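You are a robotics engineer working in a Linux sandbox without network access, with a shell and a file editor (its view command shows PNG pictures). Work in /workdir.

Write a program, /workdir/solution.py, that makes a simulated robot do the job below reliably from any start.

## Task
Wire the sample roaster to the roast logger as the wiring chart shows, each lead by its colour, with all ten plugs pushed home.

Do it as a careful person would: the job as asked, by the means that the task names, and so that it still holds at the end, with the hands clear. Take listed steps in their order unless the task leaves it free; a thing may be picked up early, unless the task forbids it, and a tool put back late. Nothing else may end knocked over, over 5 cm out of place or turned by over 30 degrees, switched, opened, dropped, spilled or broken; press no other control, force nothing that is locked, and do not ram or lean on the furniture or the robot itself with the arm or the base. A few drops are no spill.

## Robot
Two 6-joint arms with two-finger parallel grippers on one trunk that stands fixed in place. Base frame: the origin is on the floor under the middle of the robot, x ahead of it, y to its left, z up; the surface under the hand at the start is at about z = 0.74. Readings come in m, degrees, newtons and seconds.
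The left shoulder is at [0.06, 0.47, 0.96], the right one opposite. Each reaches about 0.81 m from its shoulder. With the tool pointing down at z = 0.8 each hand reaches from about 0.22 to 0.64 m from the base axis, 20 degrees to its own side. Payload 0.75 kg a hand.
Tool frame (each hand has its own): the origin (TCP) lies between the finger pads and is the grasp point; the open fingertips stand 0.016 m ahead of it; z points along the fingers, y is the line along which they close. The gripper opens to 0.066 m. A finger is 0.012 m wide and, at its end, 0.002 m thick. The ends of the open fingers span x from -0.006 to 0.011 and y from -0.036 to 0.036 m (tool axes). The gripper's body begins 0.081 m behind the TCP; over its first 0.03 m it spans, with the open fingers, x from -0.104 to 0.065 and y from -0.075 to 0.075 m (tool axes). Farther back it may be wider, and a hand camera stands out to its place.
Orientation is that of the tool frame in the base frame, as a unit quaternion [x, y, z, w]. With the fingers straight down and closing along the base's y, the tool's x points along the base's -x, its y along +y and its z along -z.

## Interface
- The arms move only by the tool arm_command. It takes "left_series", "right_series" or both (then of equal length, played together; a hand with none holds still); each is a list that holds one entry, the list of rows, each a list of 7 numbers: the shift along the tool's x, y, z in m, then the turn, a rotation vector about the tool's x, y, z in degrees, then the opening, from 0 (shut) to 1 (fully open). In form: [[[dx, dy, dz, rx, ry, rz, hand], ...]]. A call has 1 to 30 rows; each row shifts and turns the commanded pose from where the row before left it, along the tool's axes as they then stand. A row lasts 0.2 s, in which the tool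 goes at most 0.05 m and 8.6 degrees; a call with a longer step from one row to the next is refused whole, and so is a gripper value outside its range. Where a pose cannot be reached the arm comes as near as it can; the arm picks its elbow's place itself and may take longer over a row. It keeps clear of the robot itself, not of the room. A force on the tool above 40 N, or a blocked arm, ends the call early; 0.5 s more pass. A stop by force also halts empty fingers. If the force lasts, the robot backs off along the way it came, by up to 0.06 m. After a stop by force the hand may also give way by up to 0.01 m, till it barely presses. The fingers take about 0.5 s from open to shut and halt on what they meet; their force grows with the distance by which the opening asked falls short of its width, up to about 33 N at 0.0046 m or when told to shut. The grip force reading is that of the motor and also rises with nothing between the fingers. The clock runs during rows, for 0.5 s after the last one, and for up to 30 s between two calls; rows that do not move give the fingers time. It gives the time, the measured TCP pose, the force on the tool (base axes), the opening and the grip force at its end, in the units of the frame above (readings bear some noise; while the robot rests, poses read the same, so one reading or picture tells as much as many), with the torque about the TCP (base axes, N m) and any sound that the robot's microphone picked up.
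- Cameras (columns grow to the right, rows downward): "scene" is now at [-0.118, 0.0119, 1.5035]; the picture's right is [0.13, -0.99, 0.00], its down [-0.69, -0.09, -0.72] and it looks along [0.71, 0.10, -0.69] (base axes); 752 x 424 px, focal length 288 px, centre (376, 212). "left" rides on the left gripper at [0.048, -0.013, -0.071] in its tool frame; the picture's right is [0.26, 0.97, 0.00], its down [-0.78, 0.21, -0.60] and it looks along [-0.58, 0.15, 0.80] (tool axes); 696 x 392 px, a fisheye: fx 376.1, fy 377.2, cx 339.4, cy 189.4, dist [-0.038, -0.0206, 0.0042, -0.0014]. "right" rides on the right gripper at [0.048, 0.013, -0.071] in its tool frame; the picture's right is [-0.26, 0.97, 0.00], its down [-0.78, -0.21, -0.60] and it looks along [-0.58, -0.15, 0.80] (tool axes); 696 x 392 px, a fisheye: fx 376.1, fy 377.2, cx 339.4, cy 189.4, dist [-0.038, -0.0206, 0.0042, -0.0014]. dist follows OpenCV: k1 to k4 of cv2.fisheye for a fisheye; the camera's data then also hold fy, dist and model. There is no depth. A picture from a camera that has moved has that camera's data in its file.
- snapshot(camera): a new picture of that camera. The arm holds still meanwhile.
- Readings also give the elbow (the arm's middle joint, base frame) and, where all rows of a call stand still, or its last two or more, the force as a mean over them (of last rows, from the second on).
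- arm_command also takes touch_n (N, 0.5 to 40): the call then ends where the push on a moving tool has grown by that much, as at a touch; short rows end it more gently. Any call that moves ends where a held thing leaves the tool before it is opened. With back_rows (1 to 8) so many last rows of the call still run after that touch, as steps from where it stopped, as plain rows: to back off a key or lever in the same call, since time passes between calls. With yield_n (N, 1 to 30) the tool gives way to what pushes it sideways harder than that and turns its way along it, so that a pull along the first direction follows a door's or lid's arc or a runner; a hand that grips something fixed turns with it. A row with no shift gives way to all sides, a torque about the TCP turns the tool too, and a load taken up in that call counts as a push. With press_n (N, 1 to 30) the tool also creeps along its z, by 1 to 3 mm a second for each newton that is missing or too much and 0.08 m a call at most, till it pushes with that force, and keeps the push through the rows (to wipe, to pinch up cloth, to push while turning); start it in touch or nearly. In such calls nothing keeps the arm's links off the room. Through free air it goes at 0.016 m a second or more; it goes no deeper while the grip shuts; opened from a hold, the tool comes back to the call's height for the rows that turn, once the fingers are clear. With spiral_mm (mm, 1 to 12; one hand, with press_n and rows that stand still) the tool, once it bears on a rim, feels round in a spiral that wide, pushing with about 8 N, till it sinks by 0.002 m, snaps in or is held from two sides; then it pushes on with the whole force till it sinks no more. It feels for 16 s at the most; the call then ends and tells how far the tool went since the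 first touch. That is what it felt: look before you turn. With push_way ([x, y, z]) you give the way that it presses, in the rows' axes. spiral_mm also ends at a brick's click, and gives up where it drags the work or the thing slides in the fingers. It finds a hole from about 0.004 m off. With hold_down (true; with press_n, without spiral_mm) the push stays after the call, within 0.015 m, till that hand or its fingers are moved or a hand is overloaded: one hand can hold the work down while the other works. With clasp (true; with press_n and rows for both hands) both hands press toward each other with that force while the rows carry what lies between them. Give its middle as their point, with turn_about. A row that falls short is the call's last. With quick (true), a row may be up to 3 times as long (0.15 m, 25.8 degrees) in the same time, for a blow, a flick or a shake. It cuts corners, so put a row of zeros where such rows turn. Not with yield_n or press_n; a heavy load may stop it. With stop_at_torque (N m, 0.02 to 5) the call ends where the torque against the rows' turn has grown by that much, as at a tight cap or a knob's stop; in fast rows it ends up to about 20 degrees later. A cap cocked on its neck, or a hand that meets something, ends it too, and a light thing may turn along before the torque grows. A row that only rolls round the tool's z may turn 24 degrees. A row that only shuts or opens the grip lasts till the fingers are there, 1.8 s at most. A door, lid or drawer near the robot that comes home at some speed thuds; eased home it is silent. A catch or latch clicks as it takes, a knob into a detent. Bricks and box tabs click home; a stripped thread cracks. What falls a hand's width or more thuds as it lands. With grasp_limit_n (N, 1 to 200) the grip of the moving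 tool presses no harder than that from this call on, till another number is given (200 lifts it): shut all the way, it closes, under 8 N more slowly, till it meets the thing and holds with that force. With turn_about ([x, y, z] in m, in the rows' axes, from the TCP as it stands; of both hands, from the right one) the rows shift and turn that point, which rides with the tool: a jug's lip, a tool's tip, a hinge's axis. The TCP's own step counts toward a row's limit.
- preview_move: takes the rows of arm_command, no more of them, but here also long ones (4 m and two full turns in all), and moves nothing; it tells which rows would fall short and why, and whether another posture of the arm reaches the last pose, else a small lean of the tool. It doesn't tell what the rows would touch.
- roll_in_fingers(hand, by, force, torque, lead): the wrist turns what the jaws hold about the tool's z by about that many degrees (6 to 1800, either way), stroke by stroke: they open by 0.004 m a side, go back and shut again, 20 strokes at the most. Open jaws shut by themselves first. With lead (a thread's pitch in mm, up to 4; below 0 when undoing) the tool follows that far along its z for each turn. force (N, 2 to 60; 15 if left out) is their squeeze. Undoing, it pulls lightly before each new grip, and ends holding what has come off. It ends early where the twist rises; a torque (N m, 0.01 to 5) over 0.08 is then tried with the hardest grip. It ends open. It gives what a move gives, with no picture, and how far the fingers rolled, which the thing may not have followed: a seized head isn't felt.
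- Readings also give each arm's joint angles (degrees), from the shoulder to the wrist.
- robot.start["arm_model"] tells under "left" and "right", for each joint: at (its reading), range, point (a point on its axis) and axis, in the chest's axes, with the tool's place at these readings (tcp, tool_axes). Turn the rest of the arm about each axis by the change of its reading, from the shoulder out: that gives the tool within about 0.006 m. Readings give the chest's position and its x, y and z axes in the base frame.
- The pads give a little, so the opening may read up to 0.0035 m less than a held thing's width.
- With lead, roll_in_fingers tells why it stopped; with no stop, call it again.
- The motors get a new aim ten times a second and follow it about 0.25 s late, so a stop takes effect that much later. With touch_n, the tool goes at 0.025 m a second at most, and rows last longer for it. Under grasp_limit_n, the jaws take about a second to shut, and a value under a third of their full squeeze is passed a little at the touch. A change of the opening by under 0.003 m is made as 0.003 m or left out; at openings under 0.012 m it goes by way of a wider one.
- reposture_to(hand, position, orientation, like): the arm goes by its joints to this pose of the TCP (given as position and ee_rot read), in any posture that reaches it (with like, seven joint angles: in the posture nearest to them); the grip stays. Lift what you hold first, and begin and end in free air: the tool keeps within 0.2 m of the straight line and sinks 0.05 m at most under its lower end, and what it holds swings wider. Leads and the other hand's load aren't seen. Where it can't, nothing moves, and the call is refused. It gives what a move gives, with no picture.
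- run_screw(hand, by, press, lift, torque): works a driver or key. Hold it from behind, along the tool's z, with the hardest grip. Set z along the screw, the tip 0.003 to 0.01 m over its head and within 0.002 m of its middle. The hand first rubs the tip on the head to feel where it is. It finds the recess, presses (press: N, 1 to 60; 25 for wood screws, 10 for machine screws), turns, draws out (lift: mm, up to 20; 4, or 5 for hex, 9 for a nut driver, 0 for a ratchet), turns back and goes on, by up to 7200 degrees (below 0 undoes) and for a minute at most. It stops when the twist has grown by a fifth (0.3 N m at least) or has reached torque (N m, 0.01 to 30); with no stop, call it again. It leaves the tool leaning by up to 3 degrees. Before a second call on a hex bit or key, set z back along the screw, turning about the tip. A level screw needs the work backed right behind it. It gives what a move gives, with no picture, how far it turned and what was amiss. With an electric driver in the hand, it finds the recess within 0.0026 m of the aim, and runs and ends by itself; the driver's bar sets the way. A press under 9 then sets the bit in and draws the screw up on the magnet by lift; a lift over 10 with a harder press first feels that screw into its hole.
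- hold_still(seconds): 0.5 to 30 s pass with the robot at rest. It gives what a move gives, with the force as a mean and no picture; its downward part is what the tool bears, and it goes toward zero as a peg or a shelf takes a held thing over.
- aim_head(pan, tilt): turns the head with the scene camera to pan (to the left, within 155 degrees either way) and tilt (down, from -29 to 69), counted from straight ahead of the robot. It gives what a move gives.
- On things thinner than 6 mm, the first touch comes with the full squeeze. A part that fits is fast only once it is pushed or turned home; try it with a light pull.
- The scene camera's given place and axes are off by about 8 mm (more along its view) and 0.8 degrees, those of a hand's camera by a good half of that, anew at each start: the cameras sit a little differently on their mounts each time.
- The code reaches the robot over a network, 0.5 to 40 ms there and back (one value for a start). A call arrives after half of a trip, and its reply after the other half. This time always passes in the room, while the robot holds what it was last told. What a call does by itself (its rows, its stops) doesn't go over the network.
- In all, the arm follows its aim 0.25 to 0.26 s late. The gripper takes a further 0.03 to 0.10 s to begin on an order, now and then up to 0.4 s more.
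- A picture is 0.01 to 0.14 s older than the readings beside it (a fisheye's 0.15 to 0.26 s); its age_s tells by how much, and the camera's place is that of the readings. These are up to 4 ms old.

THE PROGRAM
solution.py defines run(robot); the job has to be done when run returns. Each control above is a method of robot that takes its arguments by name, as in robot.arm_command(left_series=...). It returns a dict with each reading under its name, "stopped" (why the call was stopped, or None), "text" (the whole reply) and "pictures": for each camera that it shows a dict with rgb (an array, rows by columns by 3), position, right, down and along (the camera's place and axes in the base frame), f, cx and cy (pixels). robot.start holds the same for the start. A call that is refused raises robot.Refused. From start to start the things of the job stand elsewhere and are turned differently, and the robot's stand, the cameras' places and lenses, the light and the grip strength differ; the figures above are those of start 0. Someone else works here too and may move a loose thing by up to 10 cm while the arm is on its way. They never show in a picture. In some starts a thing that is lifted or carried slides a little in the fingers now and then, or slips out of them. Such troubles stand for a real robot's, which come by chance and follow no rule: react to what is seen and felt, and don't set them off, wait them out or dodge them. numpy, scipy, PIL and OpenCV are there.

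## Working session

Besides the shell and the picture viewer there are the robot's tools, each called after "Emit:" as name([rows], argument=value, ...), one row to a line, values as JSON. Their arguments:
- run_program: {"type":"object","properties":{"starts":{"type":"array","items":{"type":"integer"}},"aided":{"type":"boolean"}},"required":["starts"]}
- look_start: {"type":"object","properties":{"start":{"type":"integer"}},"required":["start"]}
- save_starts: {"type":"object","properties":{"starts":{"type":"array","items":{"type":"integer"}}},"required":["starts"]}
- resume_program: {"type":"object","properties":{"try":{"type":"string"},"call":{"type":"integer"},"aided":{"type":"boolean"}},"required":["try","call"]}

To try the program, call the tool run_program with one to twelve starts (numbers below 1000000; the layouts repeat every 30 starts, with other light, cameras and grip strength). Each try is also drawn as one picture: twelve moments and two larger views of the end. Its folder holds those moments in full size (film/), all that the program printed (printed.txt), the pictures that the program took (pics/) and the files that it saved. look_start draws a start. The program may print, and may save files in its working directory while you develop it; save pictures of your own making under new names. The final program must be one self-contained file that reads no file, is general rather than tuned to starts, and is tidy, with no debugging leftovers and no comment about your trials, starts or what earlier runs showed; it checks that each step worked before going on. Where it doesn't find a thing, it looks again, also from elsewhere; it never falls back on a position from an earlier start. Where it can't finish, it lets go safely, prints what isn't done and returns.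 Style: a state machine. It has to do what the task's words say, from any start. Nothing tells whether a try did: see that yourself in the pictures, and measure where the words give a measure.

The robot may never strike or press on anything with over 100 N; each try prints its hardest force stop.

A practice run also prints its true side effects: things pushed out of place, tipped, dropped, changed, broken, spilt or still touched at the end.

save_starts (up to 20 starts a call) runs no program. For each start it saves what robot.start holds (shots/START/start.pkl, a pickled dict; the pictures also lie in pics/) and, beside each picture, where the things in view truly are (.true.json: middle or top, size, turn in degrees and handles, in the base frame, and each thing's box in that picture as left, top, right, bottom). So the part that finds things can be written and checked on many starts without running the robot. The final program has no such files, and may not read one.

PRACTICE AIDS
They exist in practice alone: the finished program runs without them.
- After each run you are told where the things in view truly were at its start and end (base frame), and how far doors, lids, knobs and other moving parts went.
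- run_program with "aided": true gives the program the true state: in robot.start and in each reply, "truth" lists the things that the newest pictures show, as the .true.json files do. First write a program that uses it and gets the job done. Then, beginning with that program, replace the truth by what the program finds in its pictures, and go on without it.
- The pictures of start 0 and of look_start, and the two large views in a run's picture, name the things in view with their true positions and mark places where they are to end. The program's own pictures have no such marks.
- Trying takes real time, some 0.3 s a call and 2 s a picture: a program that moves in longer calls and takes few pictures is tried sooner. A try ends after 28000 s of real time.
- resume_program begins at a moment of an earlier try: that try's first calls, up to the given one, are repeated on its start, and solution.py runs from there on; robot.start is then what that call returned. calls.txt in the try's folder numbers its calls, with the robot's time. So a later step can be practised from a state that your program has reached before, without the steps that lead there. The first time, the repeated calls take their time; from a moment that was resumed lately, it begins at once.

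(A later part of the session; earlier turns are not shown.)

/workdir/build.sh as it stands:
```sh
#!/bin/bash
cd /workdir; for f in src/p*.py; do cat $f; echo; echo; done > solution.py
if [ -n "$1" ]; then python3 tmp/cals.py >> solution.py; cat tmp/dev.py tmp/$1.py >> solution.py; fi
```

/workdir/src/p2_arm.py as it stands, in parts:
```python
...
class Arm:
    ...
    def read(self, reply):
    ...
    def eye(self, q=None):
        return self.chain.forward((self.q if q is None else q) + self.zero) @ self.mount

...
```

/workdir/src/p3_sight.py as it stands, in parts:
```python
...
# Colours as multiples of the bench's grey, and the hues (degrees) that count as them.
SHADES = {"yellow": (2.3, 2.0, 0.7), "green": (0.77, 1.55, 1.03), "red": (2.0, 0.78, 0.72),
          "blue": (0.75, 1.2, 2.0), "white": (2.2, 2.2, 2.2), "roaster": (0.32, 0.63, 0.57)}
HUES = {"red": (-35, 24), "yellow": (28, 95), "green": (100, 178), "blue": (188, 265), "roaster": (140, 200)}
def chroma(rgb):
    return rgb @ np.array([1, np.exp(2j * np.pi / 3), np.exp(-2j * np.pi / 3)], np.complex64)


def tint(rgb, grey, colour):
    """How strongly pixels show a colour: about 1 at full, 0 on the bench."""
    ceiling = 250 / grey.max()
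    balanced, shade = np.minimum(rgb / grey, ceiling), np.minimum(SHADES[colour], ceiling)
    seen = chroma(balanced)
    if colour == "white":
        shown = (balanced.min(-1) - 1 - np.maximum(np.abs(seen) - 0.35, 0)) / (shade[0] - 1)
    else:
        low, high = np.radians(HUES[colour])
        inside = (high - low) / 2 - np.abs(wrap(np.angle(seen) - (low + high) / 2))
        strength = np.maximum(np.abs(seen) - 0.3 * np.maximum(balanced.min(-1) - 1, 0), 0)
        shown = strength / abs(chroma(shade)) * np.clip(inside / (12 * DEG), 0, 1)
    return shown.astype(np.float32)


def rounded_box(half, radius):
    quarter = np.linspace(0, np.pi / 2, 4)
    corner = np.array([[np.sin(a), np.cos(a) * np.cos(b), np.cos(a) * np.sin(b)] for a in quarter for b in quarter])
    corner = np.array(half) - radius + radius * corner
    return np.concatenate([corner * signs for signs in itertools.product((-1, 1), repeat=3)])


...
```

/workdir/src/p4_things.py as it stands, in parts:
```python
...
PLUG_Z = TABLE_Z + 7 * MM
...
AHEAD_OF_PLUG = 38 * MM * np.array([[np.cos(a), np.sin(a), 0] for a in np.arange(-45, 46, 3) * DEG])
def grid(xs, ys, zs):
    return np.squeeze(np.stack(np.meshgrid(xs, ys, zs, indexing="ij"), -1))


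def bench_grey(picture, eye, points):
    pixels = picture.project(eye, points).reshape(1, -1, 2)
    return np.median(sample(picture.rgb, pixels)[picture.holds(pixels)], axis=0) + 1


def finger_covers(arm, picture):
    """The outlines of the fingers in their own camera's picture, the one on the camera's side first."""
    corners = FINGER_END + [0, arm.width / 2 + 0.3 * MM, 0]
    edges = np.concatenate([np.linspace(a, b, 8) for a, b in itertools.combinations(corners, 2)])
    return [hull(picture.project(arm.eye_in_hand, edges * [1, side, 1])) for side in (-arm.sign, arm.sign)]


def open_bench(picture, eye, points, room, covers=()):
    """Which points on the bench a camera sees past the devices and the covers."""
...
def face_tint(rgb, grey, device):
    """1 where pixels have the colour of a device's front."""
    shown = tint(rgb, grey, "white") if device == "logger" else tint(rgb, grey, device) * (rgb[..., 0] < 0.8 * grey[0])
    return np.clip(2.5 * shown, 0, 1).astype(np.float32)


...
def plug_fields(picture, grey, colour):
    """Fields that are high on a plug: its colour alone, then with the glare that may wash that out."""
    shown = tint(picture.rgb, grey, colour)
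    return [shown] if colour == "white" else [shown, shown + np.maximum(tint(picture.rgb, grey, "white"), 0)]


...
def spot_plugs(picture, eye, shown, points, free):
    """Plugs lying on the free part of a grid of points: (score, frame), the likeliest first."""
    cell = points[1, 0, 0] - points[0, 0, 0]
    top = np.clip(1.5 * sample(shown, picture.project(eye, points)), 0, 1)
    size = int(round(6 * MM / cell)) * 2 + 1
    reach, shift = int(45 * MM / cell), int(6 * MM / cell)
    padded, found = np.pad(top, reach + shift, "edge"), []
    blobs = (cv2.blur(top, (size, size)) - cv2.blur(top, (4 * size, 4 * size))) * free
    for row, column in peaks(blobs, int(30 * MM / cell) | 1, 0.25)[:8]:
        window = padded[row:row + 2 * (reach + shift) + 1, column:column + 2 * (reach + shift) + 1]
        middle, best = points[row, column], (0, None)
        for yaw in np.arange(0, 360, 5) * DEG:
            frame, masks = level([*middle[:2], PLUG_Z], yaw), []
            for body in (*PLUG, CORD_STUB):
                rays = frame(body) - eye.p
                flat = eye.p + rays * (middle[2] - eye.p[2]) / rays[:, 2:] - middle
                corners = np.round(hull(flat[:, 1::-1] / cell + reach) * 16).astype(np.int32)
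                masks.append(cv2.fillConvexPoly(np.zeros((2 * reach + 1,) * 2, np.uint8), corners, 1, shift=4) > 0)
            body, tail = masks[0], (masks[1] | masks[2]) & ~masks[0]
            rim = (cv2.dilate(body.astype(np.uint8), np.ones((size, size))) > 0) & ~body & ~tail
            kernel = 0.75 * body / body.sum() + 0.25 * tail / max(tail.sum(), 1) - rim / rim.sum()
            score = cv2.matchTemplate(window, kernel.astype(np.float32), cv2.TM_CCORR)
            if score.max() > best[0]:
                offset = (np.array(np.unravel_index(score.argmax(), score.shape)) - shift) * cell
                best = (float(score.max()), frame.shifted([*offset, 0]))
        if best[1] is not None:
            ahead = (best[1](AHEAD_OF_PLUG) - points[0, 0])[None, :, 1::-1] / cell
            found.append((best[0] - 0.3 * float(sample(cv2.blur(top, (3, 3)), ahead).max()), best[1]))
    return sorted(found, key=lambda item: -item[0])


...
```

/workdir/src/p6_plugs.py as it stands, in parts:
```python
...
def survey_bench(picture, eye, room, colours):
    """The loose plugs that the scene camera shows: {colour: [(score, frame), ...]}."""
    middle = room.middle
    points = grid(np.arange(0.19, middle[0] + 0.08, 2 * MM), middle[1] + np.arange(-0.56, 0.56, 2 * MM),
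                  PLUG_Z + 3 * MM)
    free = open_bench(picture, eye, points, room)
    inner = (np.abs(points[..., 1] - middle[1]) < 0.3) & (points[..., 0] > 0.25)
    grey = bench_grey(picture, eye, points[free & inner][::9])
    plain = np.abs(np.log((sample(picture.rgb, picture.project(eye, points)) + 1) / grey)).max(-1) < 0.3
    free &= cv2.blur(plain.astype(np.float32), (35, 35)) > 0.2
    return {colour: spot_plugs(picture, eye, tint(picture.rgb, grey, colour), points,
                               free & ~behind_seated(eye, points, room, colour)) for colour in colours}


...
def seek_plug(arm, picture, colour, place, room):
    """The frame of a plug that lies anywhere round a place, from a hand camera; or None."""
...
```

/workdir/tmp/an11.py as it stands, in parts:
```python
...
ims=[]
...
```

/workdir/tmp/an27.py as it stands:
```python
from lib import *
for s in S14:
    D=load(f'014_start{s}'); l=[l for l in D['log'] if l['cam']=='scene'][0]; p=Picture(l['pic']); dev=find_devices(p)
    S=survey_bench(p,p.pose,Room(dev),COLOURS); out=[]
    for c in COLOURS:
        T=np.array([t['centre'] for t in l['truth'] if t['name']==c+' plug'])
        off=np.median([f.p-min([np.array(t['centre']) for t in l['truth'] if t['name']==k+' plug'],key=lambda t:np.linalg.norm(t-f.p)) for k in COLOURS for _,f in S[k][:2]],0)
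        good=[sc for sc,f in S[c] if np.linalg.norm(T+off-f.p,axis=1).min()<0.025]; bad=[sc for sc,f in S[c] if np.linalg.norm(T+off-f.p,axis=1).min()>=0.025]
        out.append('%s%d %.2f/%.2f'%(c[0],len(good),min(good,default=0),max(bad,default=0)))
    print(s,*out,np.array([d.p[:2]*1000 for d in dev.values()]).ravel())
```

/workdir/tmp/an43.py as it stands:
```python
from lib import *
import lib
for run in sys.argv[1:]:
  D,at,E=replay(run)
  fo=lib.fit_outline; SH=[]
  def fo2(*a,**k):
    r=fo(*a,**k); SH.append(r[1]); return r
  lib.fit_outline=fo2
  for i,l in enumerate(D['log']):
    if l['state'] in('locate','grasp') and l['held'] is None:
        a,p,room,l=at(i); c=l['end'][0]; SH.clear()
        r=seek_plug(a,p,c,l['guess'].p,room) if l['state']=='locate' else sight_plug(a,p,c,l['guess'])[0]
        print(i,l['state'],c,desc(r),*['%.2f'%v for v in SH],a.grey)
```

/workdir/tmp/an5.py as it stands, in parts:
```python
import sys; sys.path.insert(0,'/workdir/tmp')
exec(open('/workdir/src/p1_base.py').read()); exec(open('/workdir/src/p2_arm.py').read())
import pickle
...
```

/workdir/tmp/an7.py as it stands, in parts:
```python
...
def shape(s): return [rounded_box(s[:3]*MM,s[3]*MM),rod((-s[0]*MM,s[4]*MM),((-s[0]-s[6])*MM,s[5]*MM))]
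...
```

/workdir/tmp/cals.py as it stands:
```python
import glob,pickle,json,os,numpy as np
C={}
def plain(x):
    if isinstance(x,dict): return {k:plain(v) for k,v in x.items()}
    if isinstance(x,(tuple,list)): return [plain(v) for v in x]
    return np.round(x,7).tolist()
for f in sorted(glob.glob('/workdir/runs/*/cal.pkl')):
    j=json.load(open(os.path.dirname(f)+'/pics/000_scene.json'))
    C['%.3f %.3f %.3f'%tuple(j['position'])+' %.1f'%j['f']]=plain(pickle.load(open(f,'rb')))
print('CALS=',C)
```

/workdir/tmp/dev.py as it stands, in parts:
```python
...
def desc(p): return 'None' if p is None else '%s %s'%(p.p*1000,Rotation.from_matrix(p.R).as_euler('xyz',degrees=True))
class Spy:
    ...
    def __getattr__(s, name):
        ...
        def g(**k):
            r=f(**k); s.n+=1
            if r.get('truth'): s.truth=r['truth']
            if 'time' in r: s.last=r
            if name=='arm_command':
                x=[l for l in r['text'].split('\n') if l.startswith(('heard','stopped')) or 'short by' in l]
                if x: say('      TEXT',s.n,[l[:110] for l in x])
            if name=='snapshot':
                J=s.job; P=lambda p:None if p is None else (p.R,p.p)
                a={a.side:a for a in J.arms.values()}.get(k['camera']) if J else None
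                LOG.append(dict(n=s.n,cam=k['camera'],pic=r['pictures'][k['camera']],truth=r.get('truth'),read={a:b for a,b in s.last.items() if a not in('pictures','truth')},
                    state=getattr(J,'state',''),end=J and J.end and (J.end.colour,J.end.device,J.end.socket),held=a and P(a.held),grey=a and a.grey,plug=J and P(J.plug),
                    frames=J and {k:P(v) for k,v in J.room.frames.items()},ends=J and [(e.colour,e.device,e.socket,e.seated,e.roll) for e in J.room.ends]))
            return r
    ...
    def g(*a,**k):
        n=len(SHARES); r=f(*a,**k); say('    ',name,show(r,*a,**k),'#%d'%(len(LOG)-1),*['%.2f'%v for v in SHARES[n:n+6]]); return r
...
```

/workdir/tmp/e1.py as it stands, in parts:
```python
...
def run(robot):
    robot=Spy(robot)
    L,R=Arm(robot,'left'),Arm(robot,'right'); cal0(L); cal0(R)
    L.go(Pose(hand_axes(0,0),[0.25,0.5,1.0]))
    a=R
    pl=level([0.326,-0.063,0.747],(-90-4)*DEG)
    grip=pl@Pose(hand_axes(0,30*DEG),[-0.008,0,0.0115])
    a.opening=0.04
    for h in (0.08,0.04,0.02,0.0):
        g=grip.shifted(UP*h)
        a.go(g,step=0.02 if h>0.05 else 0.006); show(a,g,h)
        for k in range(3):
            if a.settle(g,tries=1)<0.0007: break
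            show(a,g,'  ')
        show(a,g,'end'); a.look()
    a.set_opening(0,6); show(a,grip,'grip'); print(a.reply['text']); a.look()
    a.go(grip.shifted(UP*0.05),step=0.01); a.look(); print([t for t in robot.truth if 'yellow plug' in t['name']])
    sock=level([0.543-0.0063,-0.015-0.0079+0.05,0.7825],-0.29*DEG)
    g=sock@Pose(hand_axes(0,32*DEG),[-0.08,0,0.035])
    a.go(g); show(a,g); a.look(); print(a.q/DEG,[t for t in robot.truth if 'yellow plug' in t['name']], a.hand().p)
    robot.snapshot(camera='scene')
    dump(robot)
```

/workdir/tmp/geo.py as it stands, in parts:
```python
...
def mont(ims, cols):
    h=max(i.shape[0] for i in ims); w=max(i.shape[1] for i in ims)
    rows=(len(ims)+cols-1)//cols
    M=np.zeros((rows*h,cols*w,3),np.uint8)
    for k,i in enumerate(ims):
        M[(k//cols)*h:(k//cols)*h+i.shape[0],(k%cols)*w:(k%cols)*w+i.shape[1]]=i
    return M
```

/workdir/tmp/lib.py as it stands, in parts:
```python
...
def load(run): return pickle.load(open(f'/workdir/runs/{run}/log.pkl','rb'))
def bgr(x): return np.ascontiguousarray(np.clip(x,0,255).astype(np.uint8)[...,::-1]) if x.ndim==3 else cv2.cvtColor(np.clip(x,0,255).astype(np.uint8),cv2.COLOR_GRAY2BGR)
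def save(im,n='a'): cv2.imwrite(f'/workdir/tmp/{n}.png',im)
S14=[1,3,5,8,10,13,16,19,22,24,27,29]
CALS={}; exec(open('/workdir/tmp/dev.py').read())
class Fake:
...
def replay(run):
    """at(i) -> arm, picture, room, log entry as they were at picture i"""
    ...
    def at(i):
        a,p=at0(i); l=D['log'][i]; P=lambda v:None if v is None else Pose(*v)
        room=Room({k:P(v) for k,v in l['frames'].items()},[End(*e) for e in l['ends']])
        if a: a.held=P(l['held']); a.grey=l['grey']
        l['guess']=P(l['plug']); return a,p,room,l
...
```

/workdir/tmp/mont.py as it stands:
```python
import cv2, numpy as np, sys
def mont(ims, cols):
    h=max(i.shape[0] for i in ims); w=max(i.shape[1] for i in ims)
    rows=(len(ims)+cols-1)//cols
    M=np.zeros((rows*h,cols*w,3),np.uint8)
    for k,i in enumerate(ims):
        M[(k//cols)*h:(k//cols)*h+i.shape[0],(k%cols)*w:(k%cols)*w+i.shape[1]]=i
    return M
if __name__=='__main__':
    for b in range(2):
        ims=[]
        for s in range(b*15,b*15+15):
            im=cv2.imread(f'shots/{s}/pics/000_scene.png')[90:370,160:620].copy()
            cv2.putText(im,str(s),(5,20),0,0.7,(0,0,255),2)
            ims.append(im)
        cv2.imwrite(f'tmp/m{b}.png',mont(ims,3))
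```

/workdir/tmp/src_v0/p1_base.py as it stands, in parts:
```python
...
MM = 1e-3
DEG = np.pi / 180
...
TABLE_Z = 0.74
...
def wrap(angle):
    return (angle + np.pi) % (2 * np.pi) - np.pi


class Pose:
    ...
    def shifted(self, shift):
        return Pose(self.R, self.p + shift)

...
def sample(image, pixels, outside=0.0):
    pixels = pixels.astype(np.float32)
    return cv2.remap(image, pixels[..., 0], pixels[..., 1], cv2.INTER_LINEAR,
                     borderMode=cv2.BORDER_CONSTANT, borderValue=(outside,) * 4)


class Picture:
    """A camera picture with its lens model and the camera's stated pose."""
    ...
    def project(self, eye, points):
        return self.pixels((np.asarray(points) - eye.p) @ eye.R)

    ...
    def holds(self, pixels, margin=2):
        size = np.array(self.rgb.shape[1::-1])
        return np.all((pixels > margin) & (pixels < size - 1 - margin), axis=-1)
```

```bash
cd /workdir && python3 - <<'EOF'
import re
p='src/p3_sight.py'; s=open(p).read()
i=s.index('def tint('); j=s.index('def rounded_box')
s=s[:i]+'''class Light:
    """The bench's grey at some of its points in a picture, and the multiple of it at which the camera burns out."""

    def __init__(self, picture, eye, points):
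        pixels = picture.project(eye, points).reshape(1, -1, 2)
        self.grey = np.median(sample(picture.rgb, pixels)[picture.holds(pixels)], axis=0) + 1
        brightest = np.percentile(cv2.blur(picture.rgb, (3, 3)).max(-1), 99.9)
        self.ceiling = max(min(brightest, 250) / self.grey.max(), 1.25)

    def tint(self, rgb, colour):
        """How strongly pixels show a colour: about 1 at full, 0 on the bench."""
        balanced, shade = np.minimum(rgb / self.grey, self.ceiling), np.minimum(SHADES[colour], self.ceiling)
        seen, pale = chroma(balanced), balanced.min(-1) - 1
        if colour == "white":
            shown = (pale - np.maximum(np.abs(seen) - 0.35, 0)) / (shade[0] - 1)
        else:
            low, high = np.radians(HUES[colour])
            inside = (high - low) / 2 - np.abs(wrap(np.angle(seen) - (low + high) / 2))
            strength = np.maximum(np.abs(seen) - 0.3 * np.maximum(pale, 0), 0)
            shown = strength / abs(chroma(shade)) * np.clip(inside / (12 * DEG), 0, 1)
        return shown.astype(np.float32)


'''+s[j:]
open(p,'w').write(s)
for p in ('src/p2_arm.py','src/p4_things.py','src/p6_plugs.py'):
    s=open(p).read()
    if 'p4' in p:
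        i=s.index('def bench_grey'); j=s.index('def finger_covers'); s=s[:i]+s[j:]
        s=s.replace('''    shown = tint(rgb, grey, "white") if device == "logger" else tint(rgb, grey, device) * (rgb[..., 0] < 0.8 * grey[0])
    return np.clip(2.5 * shown, 0, 1).astype(np.float32)''','''    if device == "logger":
        return np.clip(2.5 * light.tint(rgb, "white"), 0, 1)
    return np.clip(2.5 * light.tint(rgb, device), 0, 1) * (rgb[..., 0] < 0.8 * light.GREY[0])''')
    s=s.replace('bench_grey','Light').replace('+ 1) / grey))','+ 1) / light.GREY))')
    s=re.sub(r'(?<![_.\w])tint\(([^,]+), ([\w.]+), ',r'\2.tint(\1, ',s)
    s=re.sub(r'\bgrey\b','light',s).replace('GREY','grey')
    open(p,'w').write(s)
p='tmp/dev.py'; s=open(p).read()
s=s.replace("grey=a and a.grey","grey=a and a.light and (a.light.grey,a.light.ceiling)"); open(p,'w').write(s)
p='tmp/lib.py'; s=open(p).read()
s=s.replace("a.grey=l['grey']","a.light=mklight(l['grey'])")+'''
def mklight(g):
    if g is None: return None
    L=Light.__new__(Light); L.grey,L.ceiling=g if isinstance(g,tuple) else (g,(250 if g.max()>80 else 98)/g.max()); return L
'''
open(p,'w').write(s)
EOF
grep -n "light" src/p[246]*.py | cut -c1-190; cd tmp; sed -i 's/a.grey)/a.light.grey,a.light.ceiling)/' an43.py; python3 an43.py 023_start27;  python3 an27.py
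```

```text
src/p2_arm.py:81:        self.light = None
src/p4_things.py:57:def face_tint(rgb, light, device):
src/p4_things.py:60:        return np.clip(2.5 * light.tint(rgb, "white"), 0, 1)
src/p4_things.py:61:    return np.clip(2.5 * light.tint(rgb, device), 0, 1) * (rgb[..., 0] < 0.8 * light.grey[0])
src/p4_things.py:69:    light = Light(picture, picture.pose, grid(np.arange(0.25, 0.5, 0.01), np.arange(-0.3, 0.3, 0.01), TABLE_Z))
src/p4_things.py:77:        score = cv2.filter2D(face_tint(top, light, name), -1, kernel) * allowed
src/p4_things.py:87:def plug_fields(picture, light, colour):
src/p4_things.py:89:    shown = light.tint(picture.rgb, colour)
src/p4_things.py:90:    return [shown] if colour == "white" else [shown, shown + np.maximum(light.tint(picture.rgb, "white"), 0)]
src/p4_things.py:93:def colour_of(picture, eye, light, plug, covers):
src/p4_things.py:101:            shown[colour] = max(shown[colour], light.tint(picture.rgb[mask > 0], colour).sum() / (mask.sum() + 5))
src/p6_plugs.py:10:    light = Light(picture, eye, points[free & inner][::9])
src/p6_plugs.py:11:    plain = np.abs(np.log((sample(picture.rgb, picture.project(eye, points)) + 1) / light.grey)).max(-1) < 0.3
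src/p6_plugs.py:13:    return {colour: spot_plugs(picture, eye, light.tint(picture.rgb, colour), points,
src/p6_plugs.py:31:    for shown in plug_fields(picture, arm.light, colour):
src/p6_plugs.py:34:                and colour_of(picture, eye, arm.light, plug, covers) == colour):
src/p6_plugs.py:47:    arm.light = Light(picture, eye, points[free & (np.linalg.norm(points - place, axis=-1) < 0.07)]
src/p6_plugs.py:49:    spots = [spot for shown in plug_fields(picture, arm.light, colour)
src/p6_plugs.py:61:    fields, covers, best = plug_fields(picture, arm.light, colour), finger_covers(arm, picture)[:1], (0.6, None)
src/p6_plugs.py:86:    shown, best = arm.light.tint(picture.rgb, end.colour), (0.45, None)
2 locate red [454.2 234.9 747.4] [ 2.6  0.6 80.8] 0.87 0.84 0.86 0.88 0.34 0.34 0.86 0.88 0.34 0.34 [69.7 69.  63.4] 1.551392
3 grasp red [454.8 235.6 747.5] [ 8.   1.6 82.6] 0.97 0.97 [70.2 70.  64.2] 1.396532
9 locate red [ 465.3 -377.4  746.2] [  0.2   3.1 -90.8] 1.00 1.00 0.37 0.37 1.00 1.00 0.00 0.49 0.00 0.35 [128.1 118.5 103. ] 1.9519336
10 grasp red [ 464.7 -378.9  745.5] [ -1.1   3.2 -91.1] 1.00 1.00 [129.  120.4 104.7] 1.9378744
16 locate green [ 434.1 -216.8  746.7] [  1.4   2.1 -94.9] 0.79 0.79 0.40 0.40 0.79 0.79 0.00 0.12 0.40 0.40 [151.  142.7 124. ] 1.6551154
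17 grasp green [ 433.3 -217.7  745.7] [ -1.6   2.4 -97.3] 0.84 0.84 [142.9 134.  116.8] 1.749064
23 locate green [449.8 393.8 746.4] [ 0.2  1.7 91.4] 0.98 0.98 0.44 0.44 0.65 0.74 0.98 0.98 0.00 0.11 0.44 0.44 [60.1 60.3 54.4] 1.5874084
24 grasp green [449.9 394.1 746. ] [ 0.9  2.2 92.2] 0.96 0.97 [59.5 59.6 54. ] 1.6444677
30 locate yellow [ 417.6 -350.   747. ] [  0.3   0.9 -80.9] 1.00 1.00 0.93 0.93 0.35 0.35 1.00 1.00 0.00 0.73 0.93 0.93 [134.3 127.2 110. ] 1.8596762
31 grasp yellow [ 417.5 -351.4  745.9] [ -1.4   3.1 -81.4] 1.00 1.00 [134.  127.  110.8] 1.8661069
37 locate yellow None 0.37 0.39 0.30 0.34 0.51 0.59 0.07 0.23 0.36 0.36 [58.1 58.3 53.3] 1.7815886
39 locate blue [331.2 339.1 746.5] [ 1.9  1.6 86.7] 1.00 1.00 0.45 0.45 1.00 1.00 0.21 0.18 0.45 0.45 [67.1 67.1 61.7] 1.4731622
40 grasp blue [331.1 339.4 746.5] [ 0.5  1.7 85.9] 1.00 1.00 [65.2 65.1 59.2] 1.5024554
46 locate yellow [291.4 288.2 746.5] [ 0.1  1.4 79.5] 0.22 0.32 0.33 0.32 0.02 0.82 0.54 1.00 0.46 0.45 [69.7 69.3 62.9] 1.4859053
48 locate yellow None 0.00 0.66 [105.   99.8  86.1] 2.3801997
50 locate blue [ 288.5 -275.1  746.5] [  1.7   2.3 -96.7] 1.00 1.00 0.36 0.36 1.00 1.00 0.00 0.50 0.36 0.36 [118.7 114.9 101.8] 2.0401392
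51 grasp blue [ 287.9 -275.2  746.4] [ -0.7   2.  -98.3] 1.00 0.99 [120.7 114.7  99.1] 2.0717003
57 locate white [ 343.2 -330.   746.8] [  0.7   1.1 -81.1] 1.00 0.38 0.13 [130.  124.  108.4] 1.7790595
58 grasp white [ 342.6 -330.3  746.8] [ -0.7   2.2 -82. ] 1.00 [128.7 122.2 106.6] 1.9432362
64 locate white [232.8 280.6 746.7] [-1.2  0.6 98.4] 1.00 0.65 [67.3 66.5 57.9] 1.7051852
65 grasp white [233.1 280.5 746.6] [-1.2  0.7 98.7] 0.95 [66.4 66.1 57.5] 1.4758081
71 locate yellow [291.3 294.7 746.7] [ 0.1  0.6 67.8] 0.48 0.38 0.57 0.94 0.00 0.60 [69.  68.6 62.3] 1.5097542
73 locate yellow None 0.29 0.28 0.28 0.32 0.00 0.17 0.00 0.15 [57.9 58.5 53.3] 1.7554545
1 y2 0.54/0.14 g2 0.64/0.17 w2 0.66/0.15 b2 0.59/0.22 r2 0.63/0.24 [ 486.  101.  492. -211.]
3 y2 0.66/0.22 g2 0.68/0.28 w2 0.75/0.20 b2 0.67/0.23 r2 0.68/0.22 [543. 266. 546. -49.]
5 y2 0.62/0.28 g2 0.61/0.21 w2 0.79/0.18 b2 0.65/0.30 r2 0.58/0.24 [528. 215. 531. -97.]
8 y2 0.66/0.20 g2 0.63/0.24 w2 0.75/0.14 b2 0.66/0.23 r2 0.66/0.23 [ 567.  191.  570. -136.]
10 y2 0.69/0.25 g2 0.66/0.22 w2 0.77/0.16 b2 0.63/0.16 r2 0.66/0.25 [564. 302. 570. -22.]
13 y2 0.56/0.23 g2 0.53/0.17 w2 0.74/0.17 b2 0.65/0.31 r2 0.61/0.18 [ 537.  197.  543. -118.]
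16 y2 0.48/0.31 g2 0.57/0.20 w2 0.73/0.21 b2 0.55/0.20 r2 0.65/0.18 [ 528.  191.  528. -124.]
19 y2 0.58/0.17 g2 0.59/0.21 w2 0.75/0.39 b2 0.57/0.23 r2 0.60/0.26 [ 537.  212.  546. -103.]
22 y2 0.63/0.21 g2 0.61/0.25 w2 0.80/0.18 b2 0.58/0.22 r2 0.66/0.26 [531. 239. 537. -73.]
24 y2 0.62/0.19 g2 0.65/0.18 w2 0.70/0.41 b2 0.70/0.23 r2 0.68/0.24 [ 534.  143.  546. -172.]
27 y2 0.37/0.21 g2 0.60/0.26 w2 0.71/0.34 b2 0.70/0.29 r2 0.63/0.28 [ 558.  212.  555. -103.]
29 y2 0.56/0.17 g2 0.55/0.17 w2 0.76/0.44 b2 0.66/0.23 r2 0.63/0.20 [ 546.  101.  552. -214.]
```

```bash
cd /workdir/tmp; cat > an42.py <<'EOF'
from lib import *
D,at,E=replay('023_start27'); ims=[]
for i in (37,46,71):
    a,p,room,l=at(i); g=l['guess']; eye=a.eye(); c=l['end'][0]; seek_plug(a,p,c,g.p,room)
    steps=np.arange(-0.14,0.14,1.5*MM); points=grid(g.p[0]+steps,g.p[1]+steps,PLUG_Z+3*MM)
    cov=finger_covers(a,p); free=open_bench(p,eye,points,room,cov)
    sh=plug_fields(p,a.light,c)[1]; top=np.clip(1.5*sample(sh,p.project(eye,points)),0,1)
    im=cv2.resize(bgr(top*255),None,fx=2.5,fy=2.5); im[...,0][cv2.resize(free.astype(np.uint8),im.shape[1::-1])==0]=120
    for sc,f in spot_plugs(p,eye,sh,points,free):
        print(i,'%.2f'%sc,desc(f)); uv=lambda x:tuple(((f([x,0,0])-points[0,0])[1::-1]/1.5e-3*2.5).astype(int).tolist()); cv2.arrowedLine(im,uv(-0.014),uv(0.014),(0,0,255))
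    ims+=[im]
D=load('014_start27'); l=[l for l in D['log'] if l['cam']=='scene'][0]; p=Picture(l['pic'])
ims.append(cv2.resize(bgr(p.rgb)[170:290,250:500],(970,467),interpolation=cv2.INTER_CUBIC)[:,:467]);ims.append(cv2.resize(bgr(p.rgb)[170:290,250:500],(970,467),interpolation=cv2.INTER_CUBIC)[:,-467:])
L=Light(p,p.pose,grid(np.arange(0.25, 0.5, 0.01), np.arange(-0.3, 0.3, 0.01), TABLE_Z)); print(L.grey,L.ceiling)
for t in l['truth']:
    if t['name']=='yellow plug': u=p.project(p.pose,np.array(t['centre'])+[.012,.01,0]).astype(int); print(p.rgb[u[1]-3:u[1]+4,u[0]].tolist())
save(mont([np.ascontiguousarray(i[:467,:467]) for i in ims],3))
EOF
python3 an42.py
```

```text
37 0.38 [301.5 263.8 747. ] [  0.   0. -65.]
37 0.35 [237.  265.3 747. ] [  0.   0. 100.]
37 0.35 [316.5 223.3 747. ] [  0.   0. -70.]
46 0.68 [233.  276.3 747. ] [  0.   0. 100.]
46 0.68 [291.5 292.8 747. ] [ 0.  0. 80.]
46 0.34 [282.5 226.8 747. ] [  0.   0. -95.]
71 0.68 [293.  298.8 747. ] [ 0.  0. 65.]
71 0.37 [434.  192.3 747. ] [   0.    0. -175.]
[160.6 150.2 134.5] 1.5564771
[[255.0, 255.0, 172.0], [255.0, 255.0, 168.0], [253.0, 229.0, 129.0], [198.0, 165.0, 72.0], [175.0, 145.0, 83.0], [155.0, 135.0, 104.0], [148.0, 134.0, 117.0]]
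[[124.0, 109.0, 85.0], [153.0, 133.0, 80.0], [244.0, 226.0, 136.0], [255.0, 252.0, 141.0], [255.0, 254.0, 139.0], [255.0, 255.0, 145.0], [221.0, 193.0, 91.0]]
```

View /workdir/tmp/a.png

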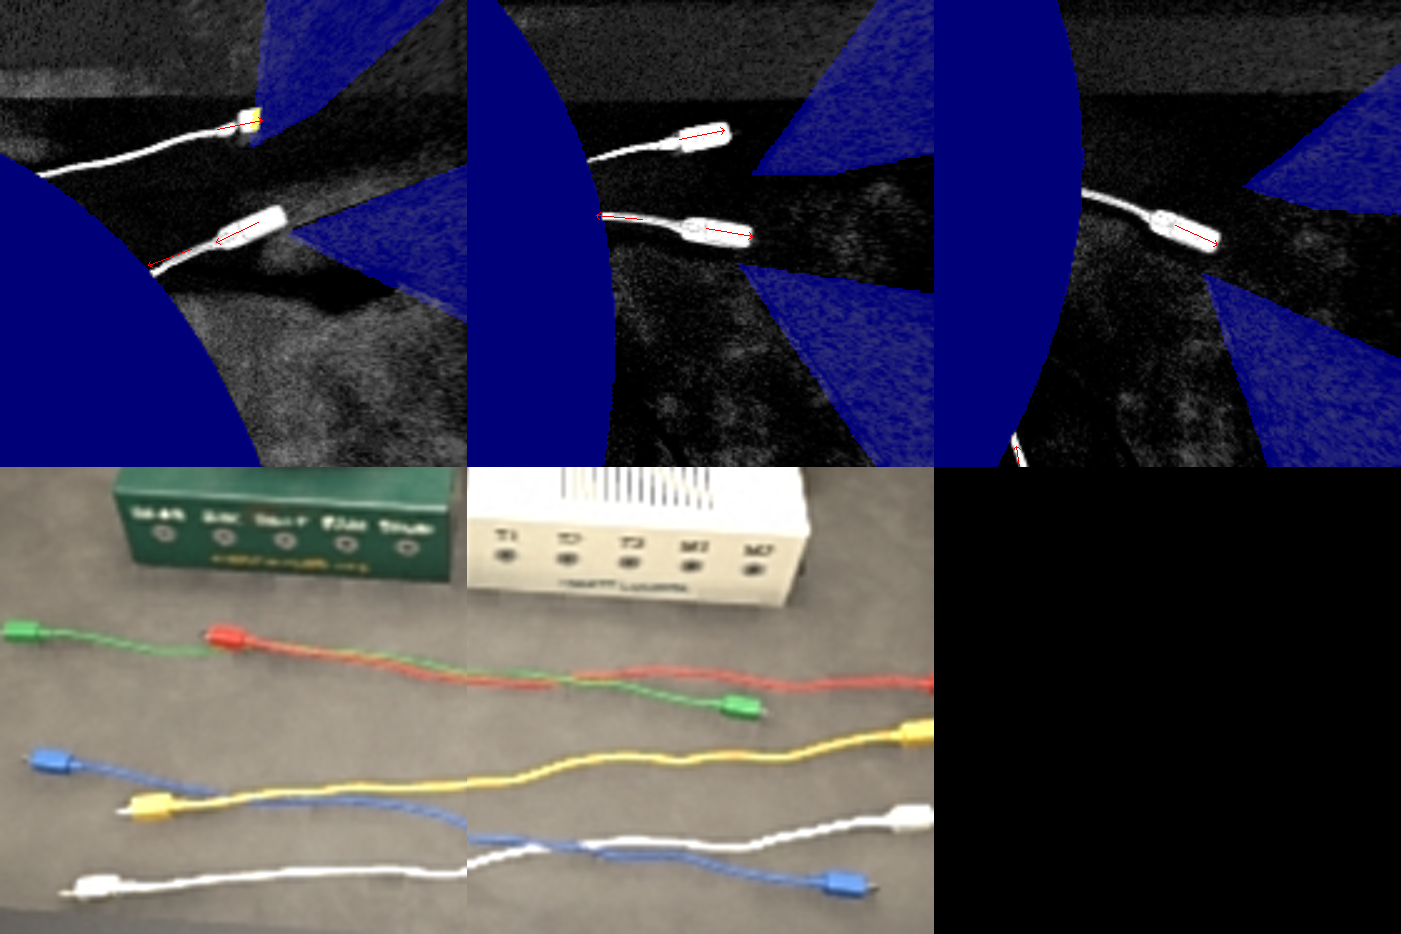

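```bash
cd /workdir && python3 - <<'EOF'
p='src/p3_sight.py'; s=open(p).read()
s=s.replace('''strength = np.maximum(np.abs(seen) - 0.3 * np.maximum(pale, 0), 0)''','''strength = np.maximum(np.abs(seen) - (0.3 * np.maximum(pale, 0) if colour == "blue" else 0), 0)''')
open(p,'w').write(s)
p='src/p4_things.py'; s=open(p).read()
i=s.index('            if score.max() > best[0]:'); j=s.index('    return sorted(found')
s=s[:i]+'''            frame = frame.shifted([*(np.array(np.unravel_index(score.argmax(), score.shape)) - shift) * cell, 0])
            ahead = sample(soft, (frame(AHEAD_OF_PLUG) - points[0, 0])[None, :, 1::-1] / cell)
            fits.append((float(score.max() - 0.3 * ahead.max()), frame))
        found.append(max(fits, key=lambda fit: fit[0]))
'''+s[j:]
s=s.replace("middle, best = points[row, column], (0, None)","middle, fits = points[row, column], []")
s=s.replace('''int(45 * MM / cell), int(6 * MM / cell)
    padded, found = np.pad(top, reach + shift, "edge"), []''','''int(45 * MM / cell), int(9 * MM / cell)
    padded, soft, found = np.pad(top, reach + shift, "edge"), cv2.blur(top, (3, 3)), []''')
open(p,'w').write(s)
EOF
cd tmp; python3 an43.py 023_start27 | grep locate | cut -c1-140;  python3 an27.py
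```

```text
2 locate red [454.4 235.5 747.3] [ 3.3  0.8 81.2] 0.87 0.84 0.88 0.83 0.35 0.35 0.88 0.83 0.35 0.35 [69.7 69.  63.4] 1.551392
9 locate red [ 465.3 -377.3  746.3] [  0.3   3.2 -90.8] 1.00 1.00 0.41 0.41 1.00 1.00 0.00 0.52 0.00 0.42 [128.1 118.5 103. ] 1.9519336
16 locate green [ 434.1 -216.8  746.7] [  1.4   2.1 -94.9] 0.79 0.79 0.42 0.42 0.79 0.79 0.00 0.20 0.42 0.42 [151.  142.7 124. ] 1.6551154
23 locate green [449.8 393.6 746.5] [-0.   1.7 91.4] 0.98 0.98 0.38 0.38 0.70 0.73 0.98 0.98 0.00 0.23 0.43 0.43 [60.1 60.3 54.4] 1.5874084
30 locate yellow [ 417.7 -349.9  746.9] [  0.2   1.4 -80.8] 1.00 1.00 1.00 1.00 0.40 0.40 1.00 1.00 0.00 0.81 0.40 0.40 [134.3 127.2 110. ] 
37 locate yellow [296.4 275.  746.8] [  0.4   0.5 113.9] 0.38 0.36 0.31 0.31 0.64 0.98 0.67 0.94 0.31 0.31 [58.1 58.3 53.3] 1.7815886
39 locate blue [331.2 338.9 746.6] [ 1.9  1.5 86.7] 1.00 1.00 0.43 0.43 1.00 1.00 0.21 0.18 0.43 0.43 [67.1 67.1 61.7] 1.4731622
46 locate yellow [291.4 288.  746.7] [-0.1  1.3 79.5] 0.36 0.39 0.45 0.47 0.58 1.00 0.02 0.82 0.45 0.47 [69.7 69.3 62.9] 1.4859053
48 locate yellow None 0.00 0.56 [105.   99.8  86.1] 2.3801997
50 locate blue [ 288.4 -274.9  746.6] [ -0.2   2.5 -97.1] 1.00 1.00 0.38 0.39 1.00 1.00 0.00 0.50 0.35 0.35 [118.7 114.9 101.8] 2.0401392
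57 locate white [ 343.2 -329.8  746.9] [  0.6   1.1 -81.1] 1.00 0.47 0.30 [130.  124.  108.4] 1.7790595
64 locate white [232.8 280.6 746.7] [-1.2  0.6 98.4] 1.00 0.62 [67.3 66.5 57.9] 1.7051852
71 locate yellow [291.2 294.5 746.8] [ 0.4  0.6 68.3] 0.46 0.30 0.58 0.90 0.00 0.64 0.43 0.27 [69.  68.6 62.3] 1.5097542
73 locate yellow None 0.23 0.24 0.50 0.57 0.25 0.25 0.00 0.38 0.19 0.11 [57.9 58.5 53.3] 1.7554545
1 y2 0.59/0.17 g2 0.64/0.19 w2 0.67/0.39 b2 0.59/0.24 r2 0.63/0.25 [ 486.  101.  492. -211.]
3 y2 0.67/0.23 g2 0.69/0.25 w2 0.76/0.37 b2 0.67/0.23 r2 0.68/0.23 [543. 266. 546. -49.]
5 y2 0.63/0.25 g2 0.61/0.23 w2 0.81/0.18 b2 0.65/0.29 r2 0.58/0.24 [528. 215. 531. -97.]
8 y2 0.68/0.22 g2 0.64/0.22 w2 0.82/0.28 b2 0.66/0.29 r2 0.66/0.25 [ 567.  191.  570. -136.]
10 y2 0.70/0.25 g2 0.67/0.23 w2 0.80/0.16 b2 0.63/0.16 r2 0.66/0.25 [564. 302. 570. -22.]
13 y2 0.60/0.25 g2 0.53/0.16 w2 0.80/0.18 b2 0.65/0.33 r2 0.61/0.18 [ 537.  197.  543. -118.]
16 y2 0.53/0.35 g2 0.56/0.20 w2 0.73/0.21 b2 0.55/0.21 r2 0.64/0.18 [ 528.  191.  528. -124.]
19 y2 0.62/0.21 g2 0.59/0.22 w2 0.75/0.40 b2 0.57/0.25 r2 0.61/0.26 [ 537.  212.  546. -103.]
22 y2 0.62/0.22 g2 0.61/0.26 w2 0.80/0.18 b2 0.58/0.24 r2 0.66/0.25 [531. 239. 537. -73.]
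24 y2 0.65/0.23 g2 0.65/0.19 w2 0.70/0.42 b2 0.70/0.23 r2 0.68/0.25 [ 534.  143.  546. -172.]
27 y2 0.42/0.23 g2 0.60/0.26 w2 0.71/0.34 b2 0.70/0.29 r2 0.64/0.30 [ 558.  212.  555. -103.]
29 y2 0.60/0.19 g2 0.55/0.17 w2 0.78/0.47 b2 0.66/0.24 r2 0.63/0.20 [ 546.  101.  552. -214.]
```

```bash
cd /workdir && sed -i 's/"yellow": (2.3, 2.0, 0.7)/"yellow": (2.3, 2.0, 0.85)/' src/p3_sight.py && ./build.sh full; cat > tmp/sum.sh <<'EOF'
#!/bin/bash
# short account of a run
for r in "$@"; do echo "== $r"; cut -c1-${W:-200} /workdir/runs/$r/notes.txt | grep "TROUBLE\|rms\|True\|_held None\|front None\|seated None\|stopped\|short by\|choose_spot\|push_again" ; done
EOF
chmod +x tmp/sum.sh
```

```text
(no output)
```

Emit:
run_program(starts=[0,1,12,13], aided=true)

```text
start 0: the program ran to its end; ended at 899 s after 723 calls; force stops 4, the hardest at 40 N; side effects: none; picture: runs/024_start0/film.png
truly, at the start (base frame, m): yellow lead middle [0.346, 0.24, 0.743]; yellow plug middle [0.366, 0.542, 0.747], turned -4.0 degrees; yellow plug middle [0.326, -0.063, 0.747], turned -4.0 degrees; green lead middle [0.491, 0.148, 0.743]; green plug middle [0.513, 0.45, 0.747], turned -4.0 degrees; green plug middle [0.471, -0.154, 0.747], turned 1.0 degrees; white lead middle [0.294, 0.078, 0.743]; white plug middle [0.288, 0.377, 0.747], turned -3.0 degrees; white plug middle [0.301, -0.221, 0.747], turned -1.0 degrees; blue lead middle [0.289, 0.075, 0.744]; blue plug middle [0.33, 0.371, 0.747], turned -8.0 degrees; blue plug middle [0.246, -0.221, 0.747], turned -7.0 degrees; red lead middle [0.451, 0.22, 0.743]; red plug middle [0.413, 0.519, 0.747], turned 7.0 degrees; red plug middle [0.492, -0.078, 0.747], turned 11.0 degrees
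truly, at the end (base frame, m): yellow lead middle [0.396, 0.205, 0.758]; yellow plug middle [0.524, 0.395, 0.785], turned -90.0 degrees; yellow plug middle [0.524, 0.035, 0.785], turned 90.0 degrees; green lead middle [0.399, 0.169, 0.754]; green plug middle [0.524, 0.345, 0.785], turned -90.0 degrees; green plug middle [0.524, -0.015, 0.785], turned 90.0 degrees; white lead middle [0.373, 0.195, 0.759]; white plug middle [0.524, 0.295, 0.785], turned -90.0 degrees; white plug middle [0.524, 0.085, 0.785], turned 91.0 degrees; blue lead middle [0.392, 0.068, 0.759]; blue plug middle [0.522, 0.245, 0.785], turned -90.0 degrees; blue plug middle [0.522, -0.115, 0.785], turned 90.0 degrees; red lead middle [0.397, 0.092, 0.756]; red plug middle [0.522, 0.195, 0.785], turned -90.0 degrees; red plug middle [0.522, -0.065, 0.785], turned 90.0 degrees; new ring burr middle [0.376, -0.45, 0.751], turned -90.0 degrees
grasp: the fingers shut at 15 mm
grasp: the fingers shut at 15 mm
grasp: the fingers shut at 15 mm
grasp: the fingers shut at 18 mm
grasp: the fingers shut at 15 mm
All ten plugs are home.
{'pecks': 10, 'snaps': 10, 'relays': 0, 'troubles': 5, 'again': 0}

start 1: the program ran to its end; ended at 836 s after 681 calls; force stops 0; side effects: none; picture: runs/024_start1/film.png
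truly, at the start (base frame, m): yellow lead middle [0.361, 0.034, 0.743]; yellow plug middle [0.356, 0.337, 0.747], turned 1.0 degrees; yellow plug middle [0.367, -0.269, 0.747], turned 1.0 degrees; green lead middle [0.408, -0.168, 0.743]; green plug middle [0.376, 0.133, 0.747], turned 6.0 degrees; green plug middle [0.44, -0.469, 0.747], turned 6.0 degrees; white lead middle [0.305, -0.062, 0.743]; white plug middle [0.32, 0.24, 0.747], turned -3.0 degrees; white plug middle [0.29, -0.365, 0.747], turned -3.0 degrees; blue lead middle [0.257, 0.01, 0.743]; blue plug middle [0.277, 0.31, 0.747], turned -4.0 degrees; blue plug middle [0.238, -0.29, 0.747], turned -4.0 degrees; red lead middle [0.45, -0.119, 0.743]; red plug middle [0.412, 0.179, 0.747], turned 7.0 degrees; red plug middle [0.487, -0.417, 0.747], turned 7.0 degrees
truly, at the end (base frame, m): yellow lead middle [0.346, 0.016, 0.756]; yellow plug middle [0.474, 0.195, 0.785], turned -90.0 degrees; yellow plug middle [0.474, -0.165, 0.785], turned 90.0 degrees; green lead middle [0.381, -0.022, 0.759]; green plug middle [0.474, 0.145, 0.785], turned -90.0 degrees; green plug middle [0.474, -0.215, 0.785], turned 90.0 degrees; white lead middle [0.325, -0.024, 0.757]; white plug middle [0.474, 0.095, 0.785], turned -90.0 degrees; white plug middle [0.474, -0.115, 0.785], turned 90.0 degrees; blue lead middle [0.342, -0.131, 0.758]; blue plug middle [0.472, 0.045, 0.785], turned -90.0 degrees; blue plug middle [0.472, -0.315, 0.785], turned 90.0 degrees; red lead middle [0.394, -0.092, 0.762]; red plug middle [0.432, 0.156, 0.747], turned -161.0 degrees; red plug middle [0.471, -0.265, 0.786], turned 89.0 degrees; new ring burr middle [0.326, -0.65, 0.751], turned -90.0 degrees
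locate: the left arm has no clear way
locate: the left arm has no clear way
locate: the left arm has no clear way
grasp: the fingers shut at 15 mm
grasp: the fingers shut at 15 mm
grasp: the yellow plug for T2 has moved
grasp: the fingers shut at 16 mm
grasp: the fingers shut at 15 mm
locate: the red plug for DRUM is out of reach
locate: the red plug for DRUM is out of reach
locate: the red plug for DRUM is out of reach
locate: the red plug for DRUM is out of reach
locate: the red plug for DRUM is out of reach
locate: the red plug for DRUM is out of reach
locate: the red plug for DRUM is out of reach
Not done: the red plug for DRUM.
{'pecks': 9, 'snaps': 9, 'relays': 0, 'troubles': 15, 'again': 0}

start 12: the program ran to its end; ended at 995 s after 820 calls; force stops 6, the hardest at 40 N; side effects: none; picture: runs/024_start12/film.png
truly, at the start (base frame, m): yellow lead middle [0.299, -0.053, 0.743]; yellow plug middle [0.233, 0.243, 0.747], turned 17.0 degrees; yellow plug middle [0.36, -0.35, 0.747], turned 11.0 degrees; green lead middle [0.501, -0.01, 0.744]; green plug middle [0.511, 0.292, 0.747], turned -2.0 degrees; green plug middle [0.478, -0.311, 0.747], turned -1.0 degrees; white lead middle [0.416, 0.111, 0.743]; white plug middle [0.416, 0.414, 0.747], turned 0.0 degrees; white plug middle [0.417, -0.191, 0.747], turned 0.0 degrees; blue lead middle [0.264, 0.022, 0.743]; blue plug middle [0.245, 0.322, 0.747], turned 7.0 degrees; blue plug middle [0.283, -0.278, 0.747], turned 4.0 degrees; red lead middle [0.484, -0.09, 0.743]; red plug middle [0.465, 0.209, 0.747], turned 2.0 degrees; red plug middle [0.502, -0.39, 0.747], turned 1.0 degrees
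truly, at the end (base frame, m): yellow lead middle [0.396, 0.105, 0.759]; yellow plug middle [0.523, 0.295, 0.785], turned -90.0 degrees; yellow plug middle [0.524, -0.065, 0.785], turned 90.0 degrees; green lead middle [0.448, 0.065, 0.755]; green plug middle [0.524, 0.245, 0.785], turned -92.0 degrees; green plug middle [0.524, -0.115, 0.785], turned 90.0 degrees; white lead middle [0.376, 0.103, 0.755]; white plug middle [0.524, 0.195, 0.785], turned -90.0 degrees; white plug middle [0.524, -0.015, 0.785], turned 90.0 degrees; blue lead middle [0.392, -0.035, 0.759]; blue plug middle [0.522, 0.145, 0.785], turned -90.0 degrees; blue plug middle [0.522, -0.215, 0.785], turned 89.0 degrees; red lead middle [0.452, -0.042, 0.756]; red plug middle [0.522, 0.095, 0.785], turned -90.0 degrees; red plug middle [0.522, -0.165, 0.785], turned 90.0 degrees; new ring burr middle [0.376, -0.55, 0.751], turned -90.0 degrees
grasp: the fingers shut at 15 mm
grasp: the fingers shut at 16 mm
grasp: the fingers shut at 16 mm
grasp: the fingers shut at 0 mm
grasp: the fingers shut at 0 mm
All ten plugs are home.
{'pecks': 10, 'snaps': 10, 'relays': 1, 'troubles': 5, 'again': 2}

start 13: the program ran to its end; ended at 887 s after 723 calls; force stops 3, the hardest at 40 N; side effects: none; picture: runs/024_start13/film.png
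truly, at the start (base frame, m): yellow lead middle [0.302, -0.051, 0.743]; yellow plug middle [0.281, 0.252, 0.747], turned 4.0 degrees; yellow plug middle [0.323, -0.353, 0.747], turned 4.0 degrees; green lead middle [0.499, 0.127, 0.743]; green plug middle [0.547, 0.426, 0.747], turned -9.0 degrees; green plug middle [0.449, -0.171, 0.747], turned -12.0 degrees; white lead middle [0.462, -0.077, 0.743]; white plug middle [0.457, 0.226, 0.747], turned 1.0 degrees; white plug middle [0.464, -0.379, 0.747], turned 1.0 degrees; blue lead middle [0.279, 0.074, 0.744]; blue plug middle [0.329, 0.358, 0.747], turned -4.0 degrees; blue plug middle [0.271, -0.2, 0.747], turned 30.0 degrees; red lead middle [0.372, -0.035, 0.743]; red plug middle [0.333, 0.263, 0.747], turned 7.0 degrees; red plug middle [0.411, -0.333, 0.747], turned 7.0 degrees
truly, at the end (base frame, m): yellow lead middle [0.391, 0.115, 0.761]; yellow plug middle [0.524, 0.295, 0.785], turned -89.0 degrees; yellow plug middle [0.524, -0.065, 0.785], turned 90.0 degrees; green lead middle [0.396, 0.077, 0.757]; green plug middle [0.524, 0.245, 0.785], turned -90.0 degrees; green plug middle [0.524, -0.115, 0.785], turned 90.0 degrees; white lead middle [0.397, 0.053, 0.758]; white plug middle [0.524, 0.195, 0.785], turned -90.0 degrees; white plug middle [0.524, -0.015, 0.785], turned 90.0 degrees; blue lead middle [0.392, -0.032, 0.76]; blue plug middle [0.522, 0.145, 0.785], turned -90.0 degrees; blue plug middle [0.522, -0.215, 0.785], turned 90.0 degrees; red lead middle [0.379, -0.044, 0.757]; red plug middle [0.522, 0.095, 0.785], turned -89.0 degrees; red plug middle [0.522, -0.165, 0.785], turned 90.0 degrees; new ring burr middle [0.376, -0.55, 0.751], turned -90.0 degrees
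grasp: the fingers shut at 0 mm
grasp: the fingers shut at 15 mm
grasp: the fingers shut at 15 mm
grasp: the fingers shut at 15 mm
All ten plugs are home.
{'pecks': 10, 'snaps': 10, 'relays': 0, 'troubles': 4, 'again': 0}
```

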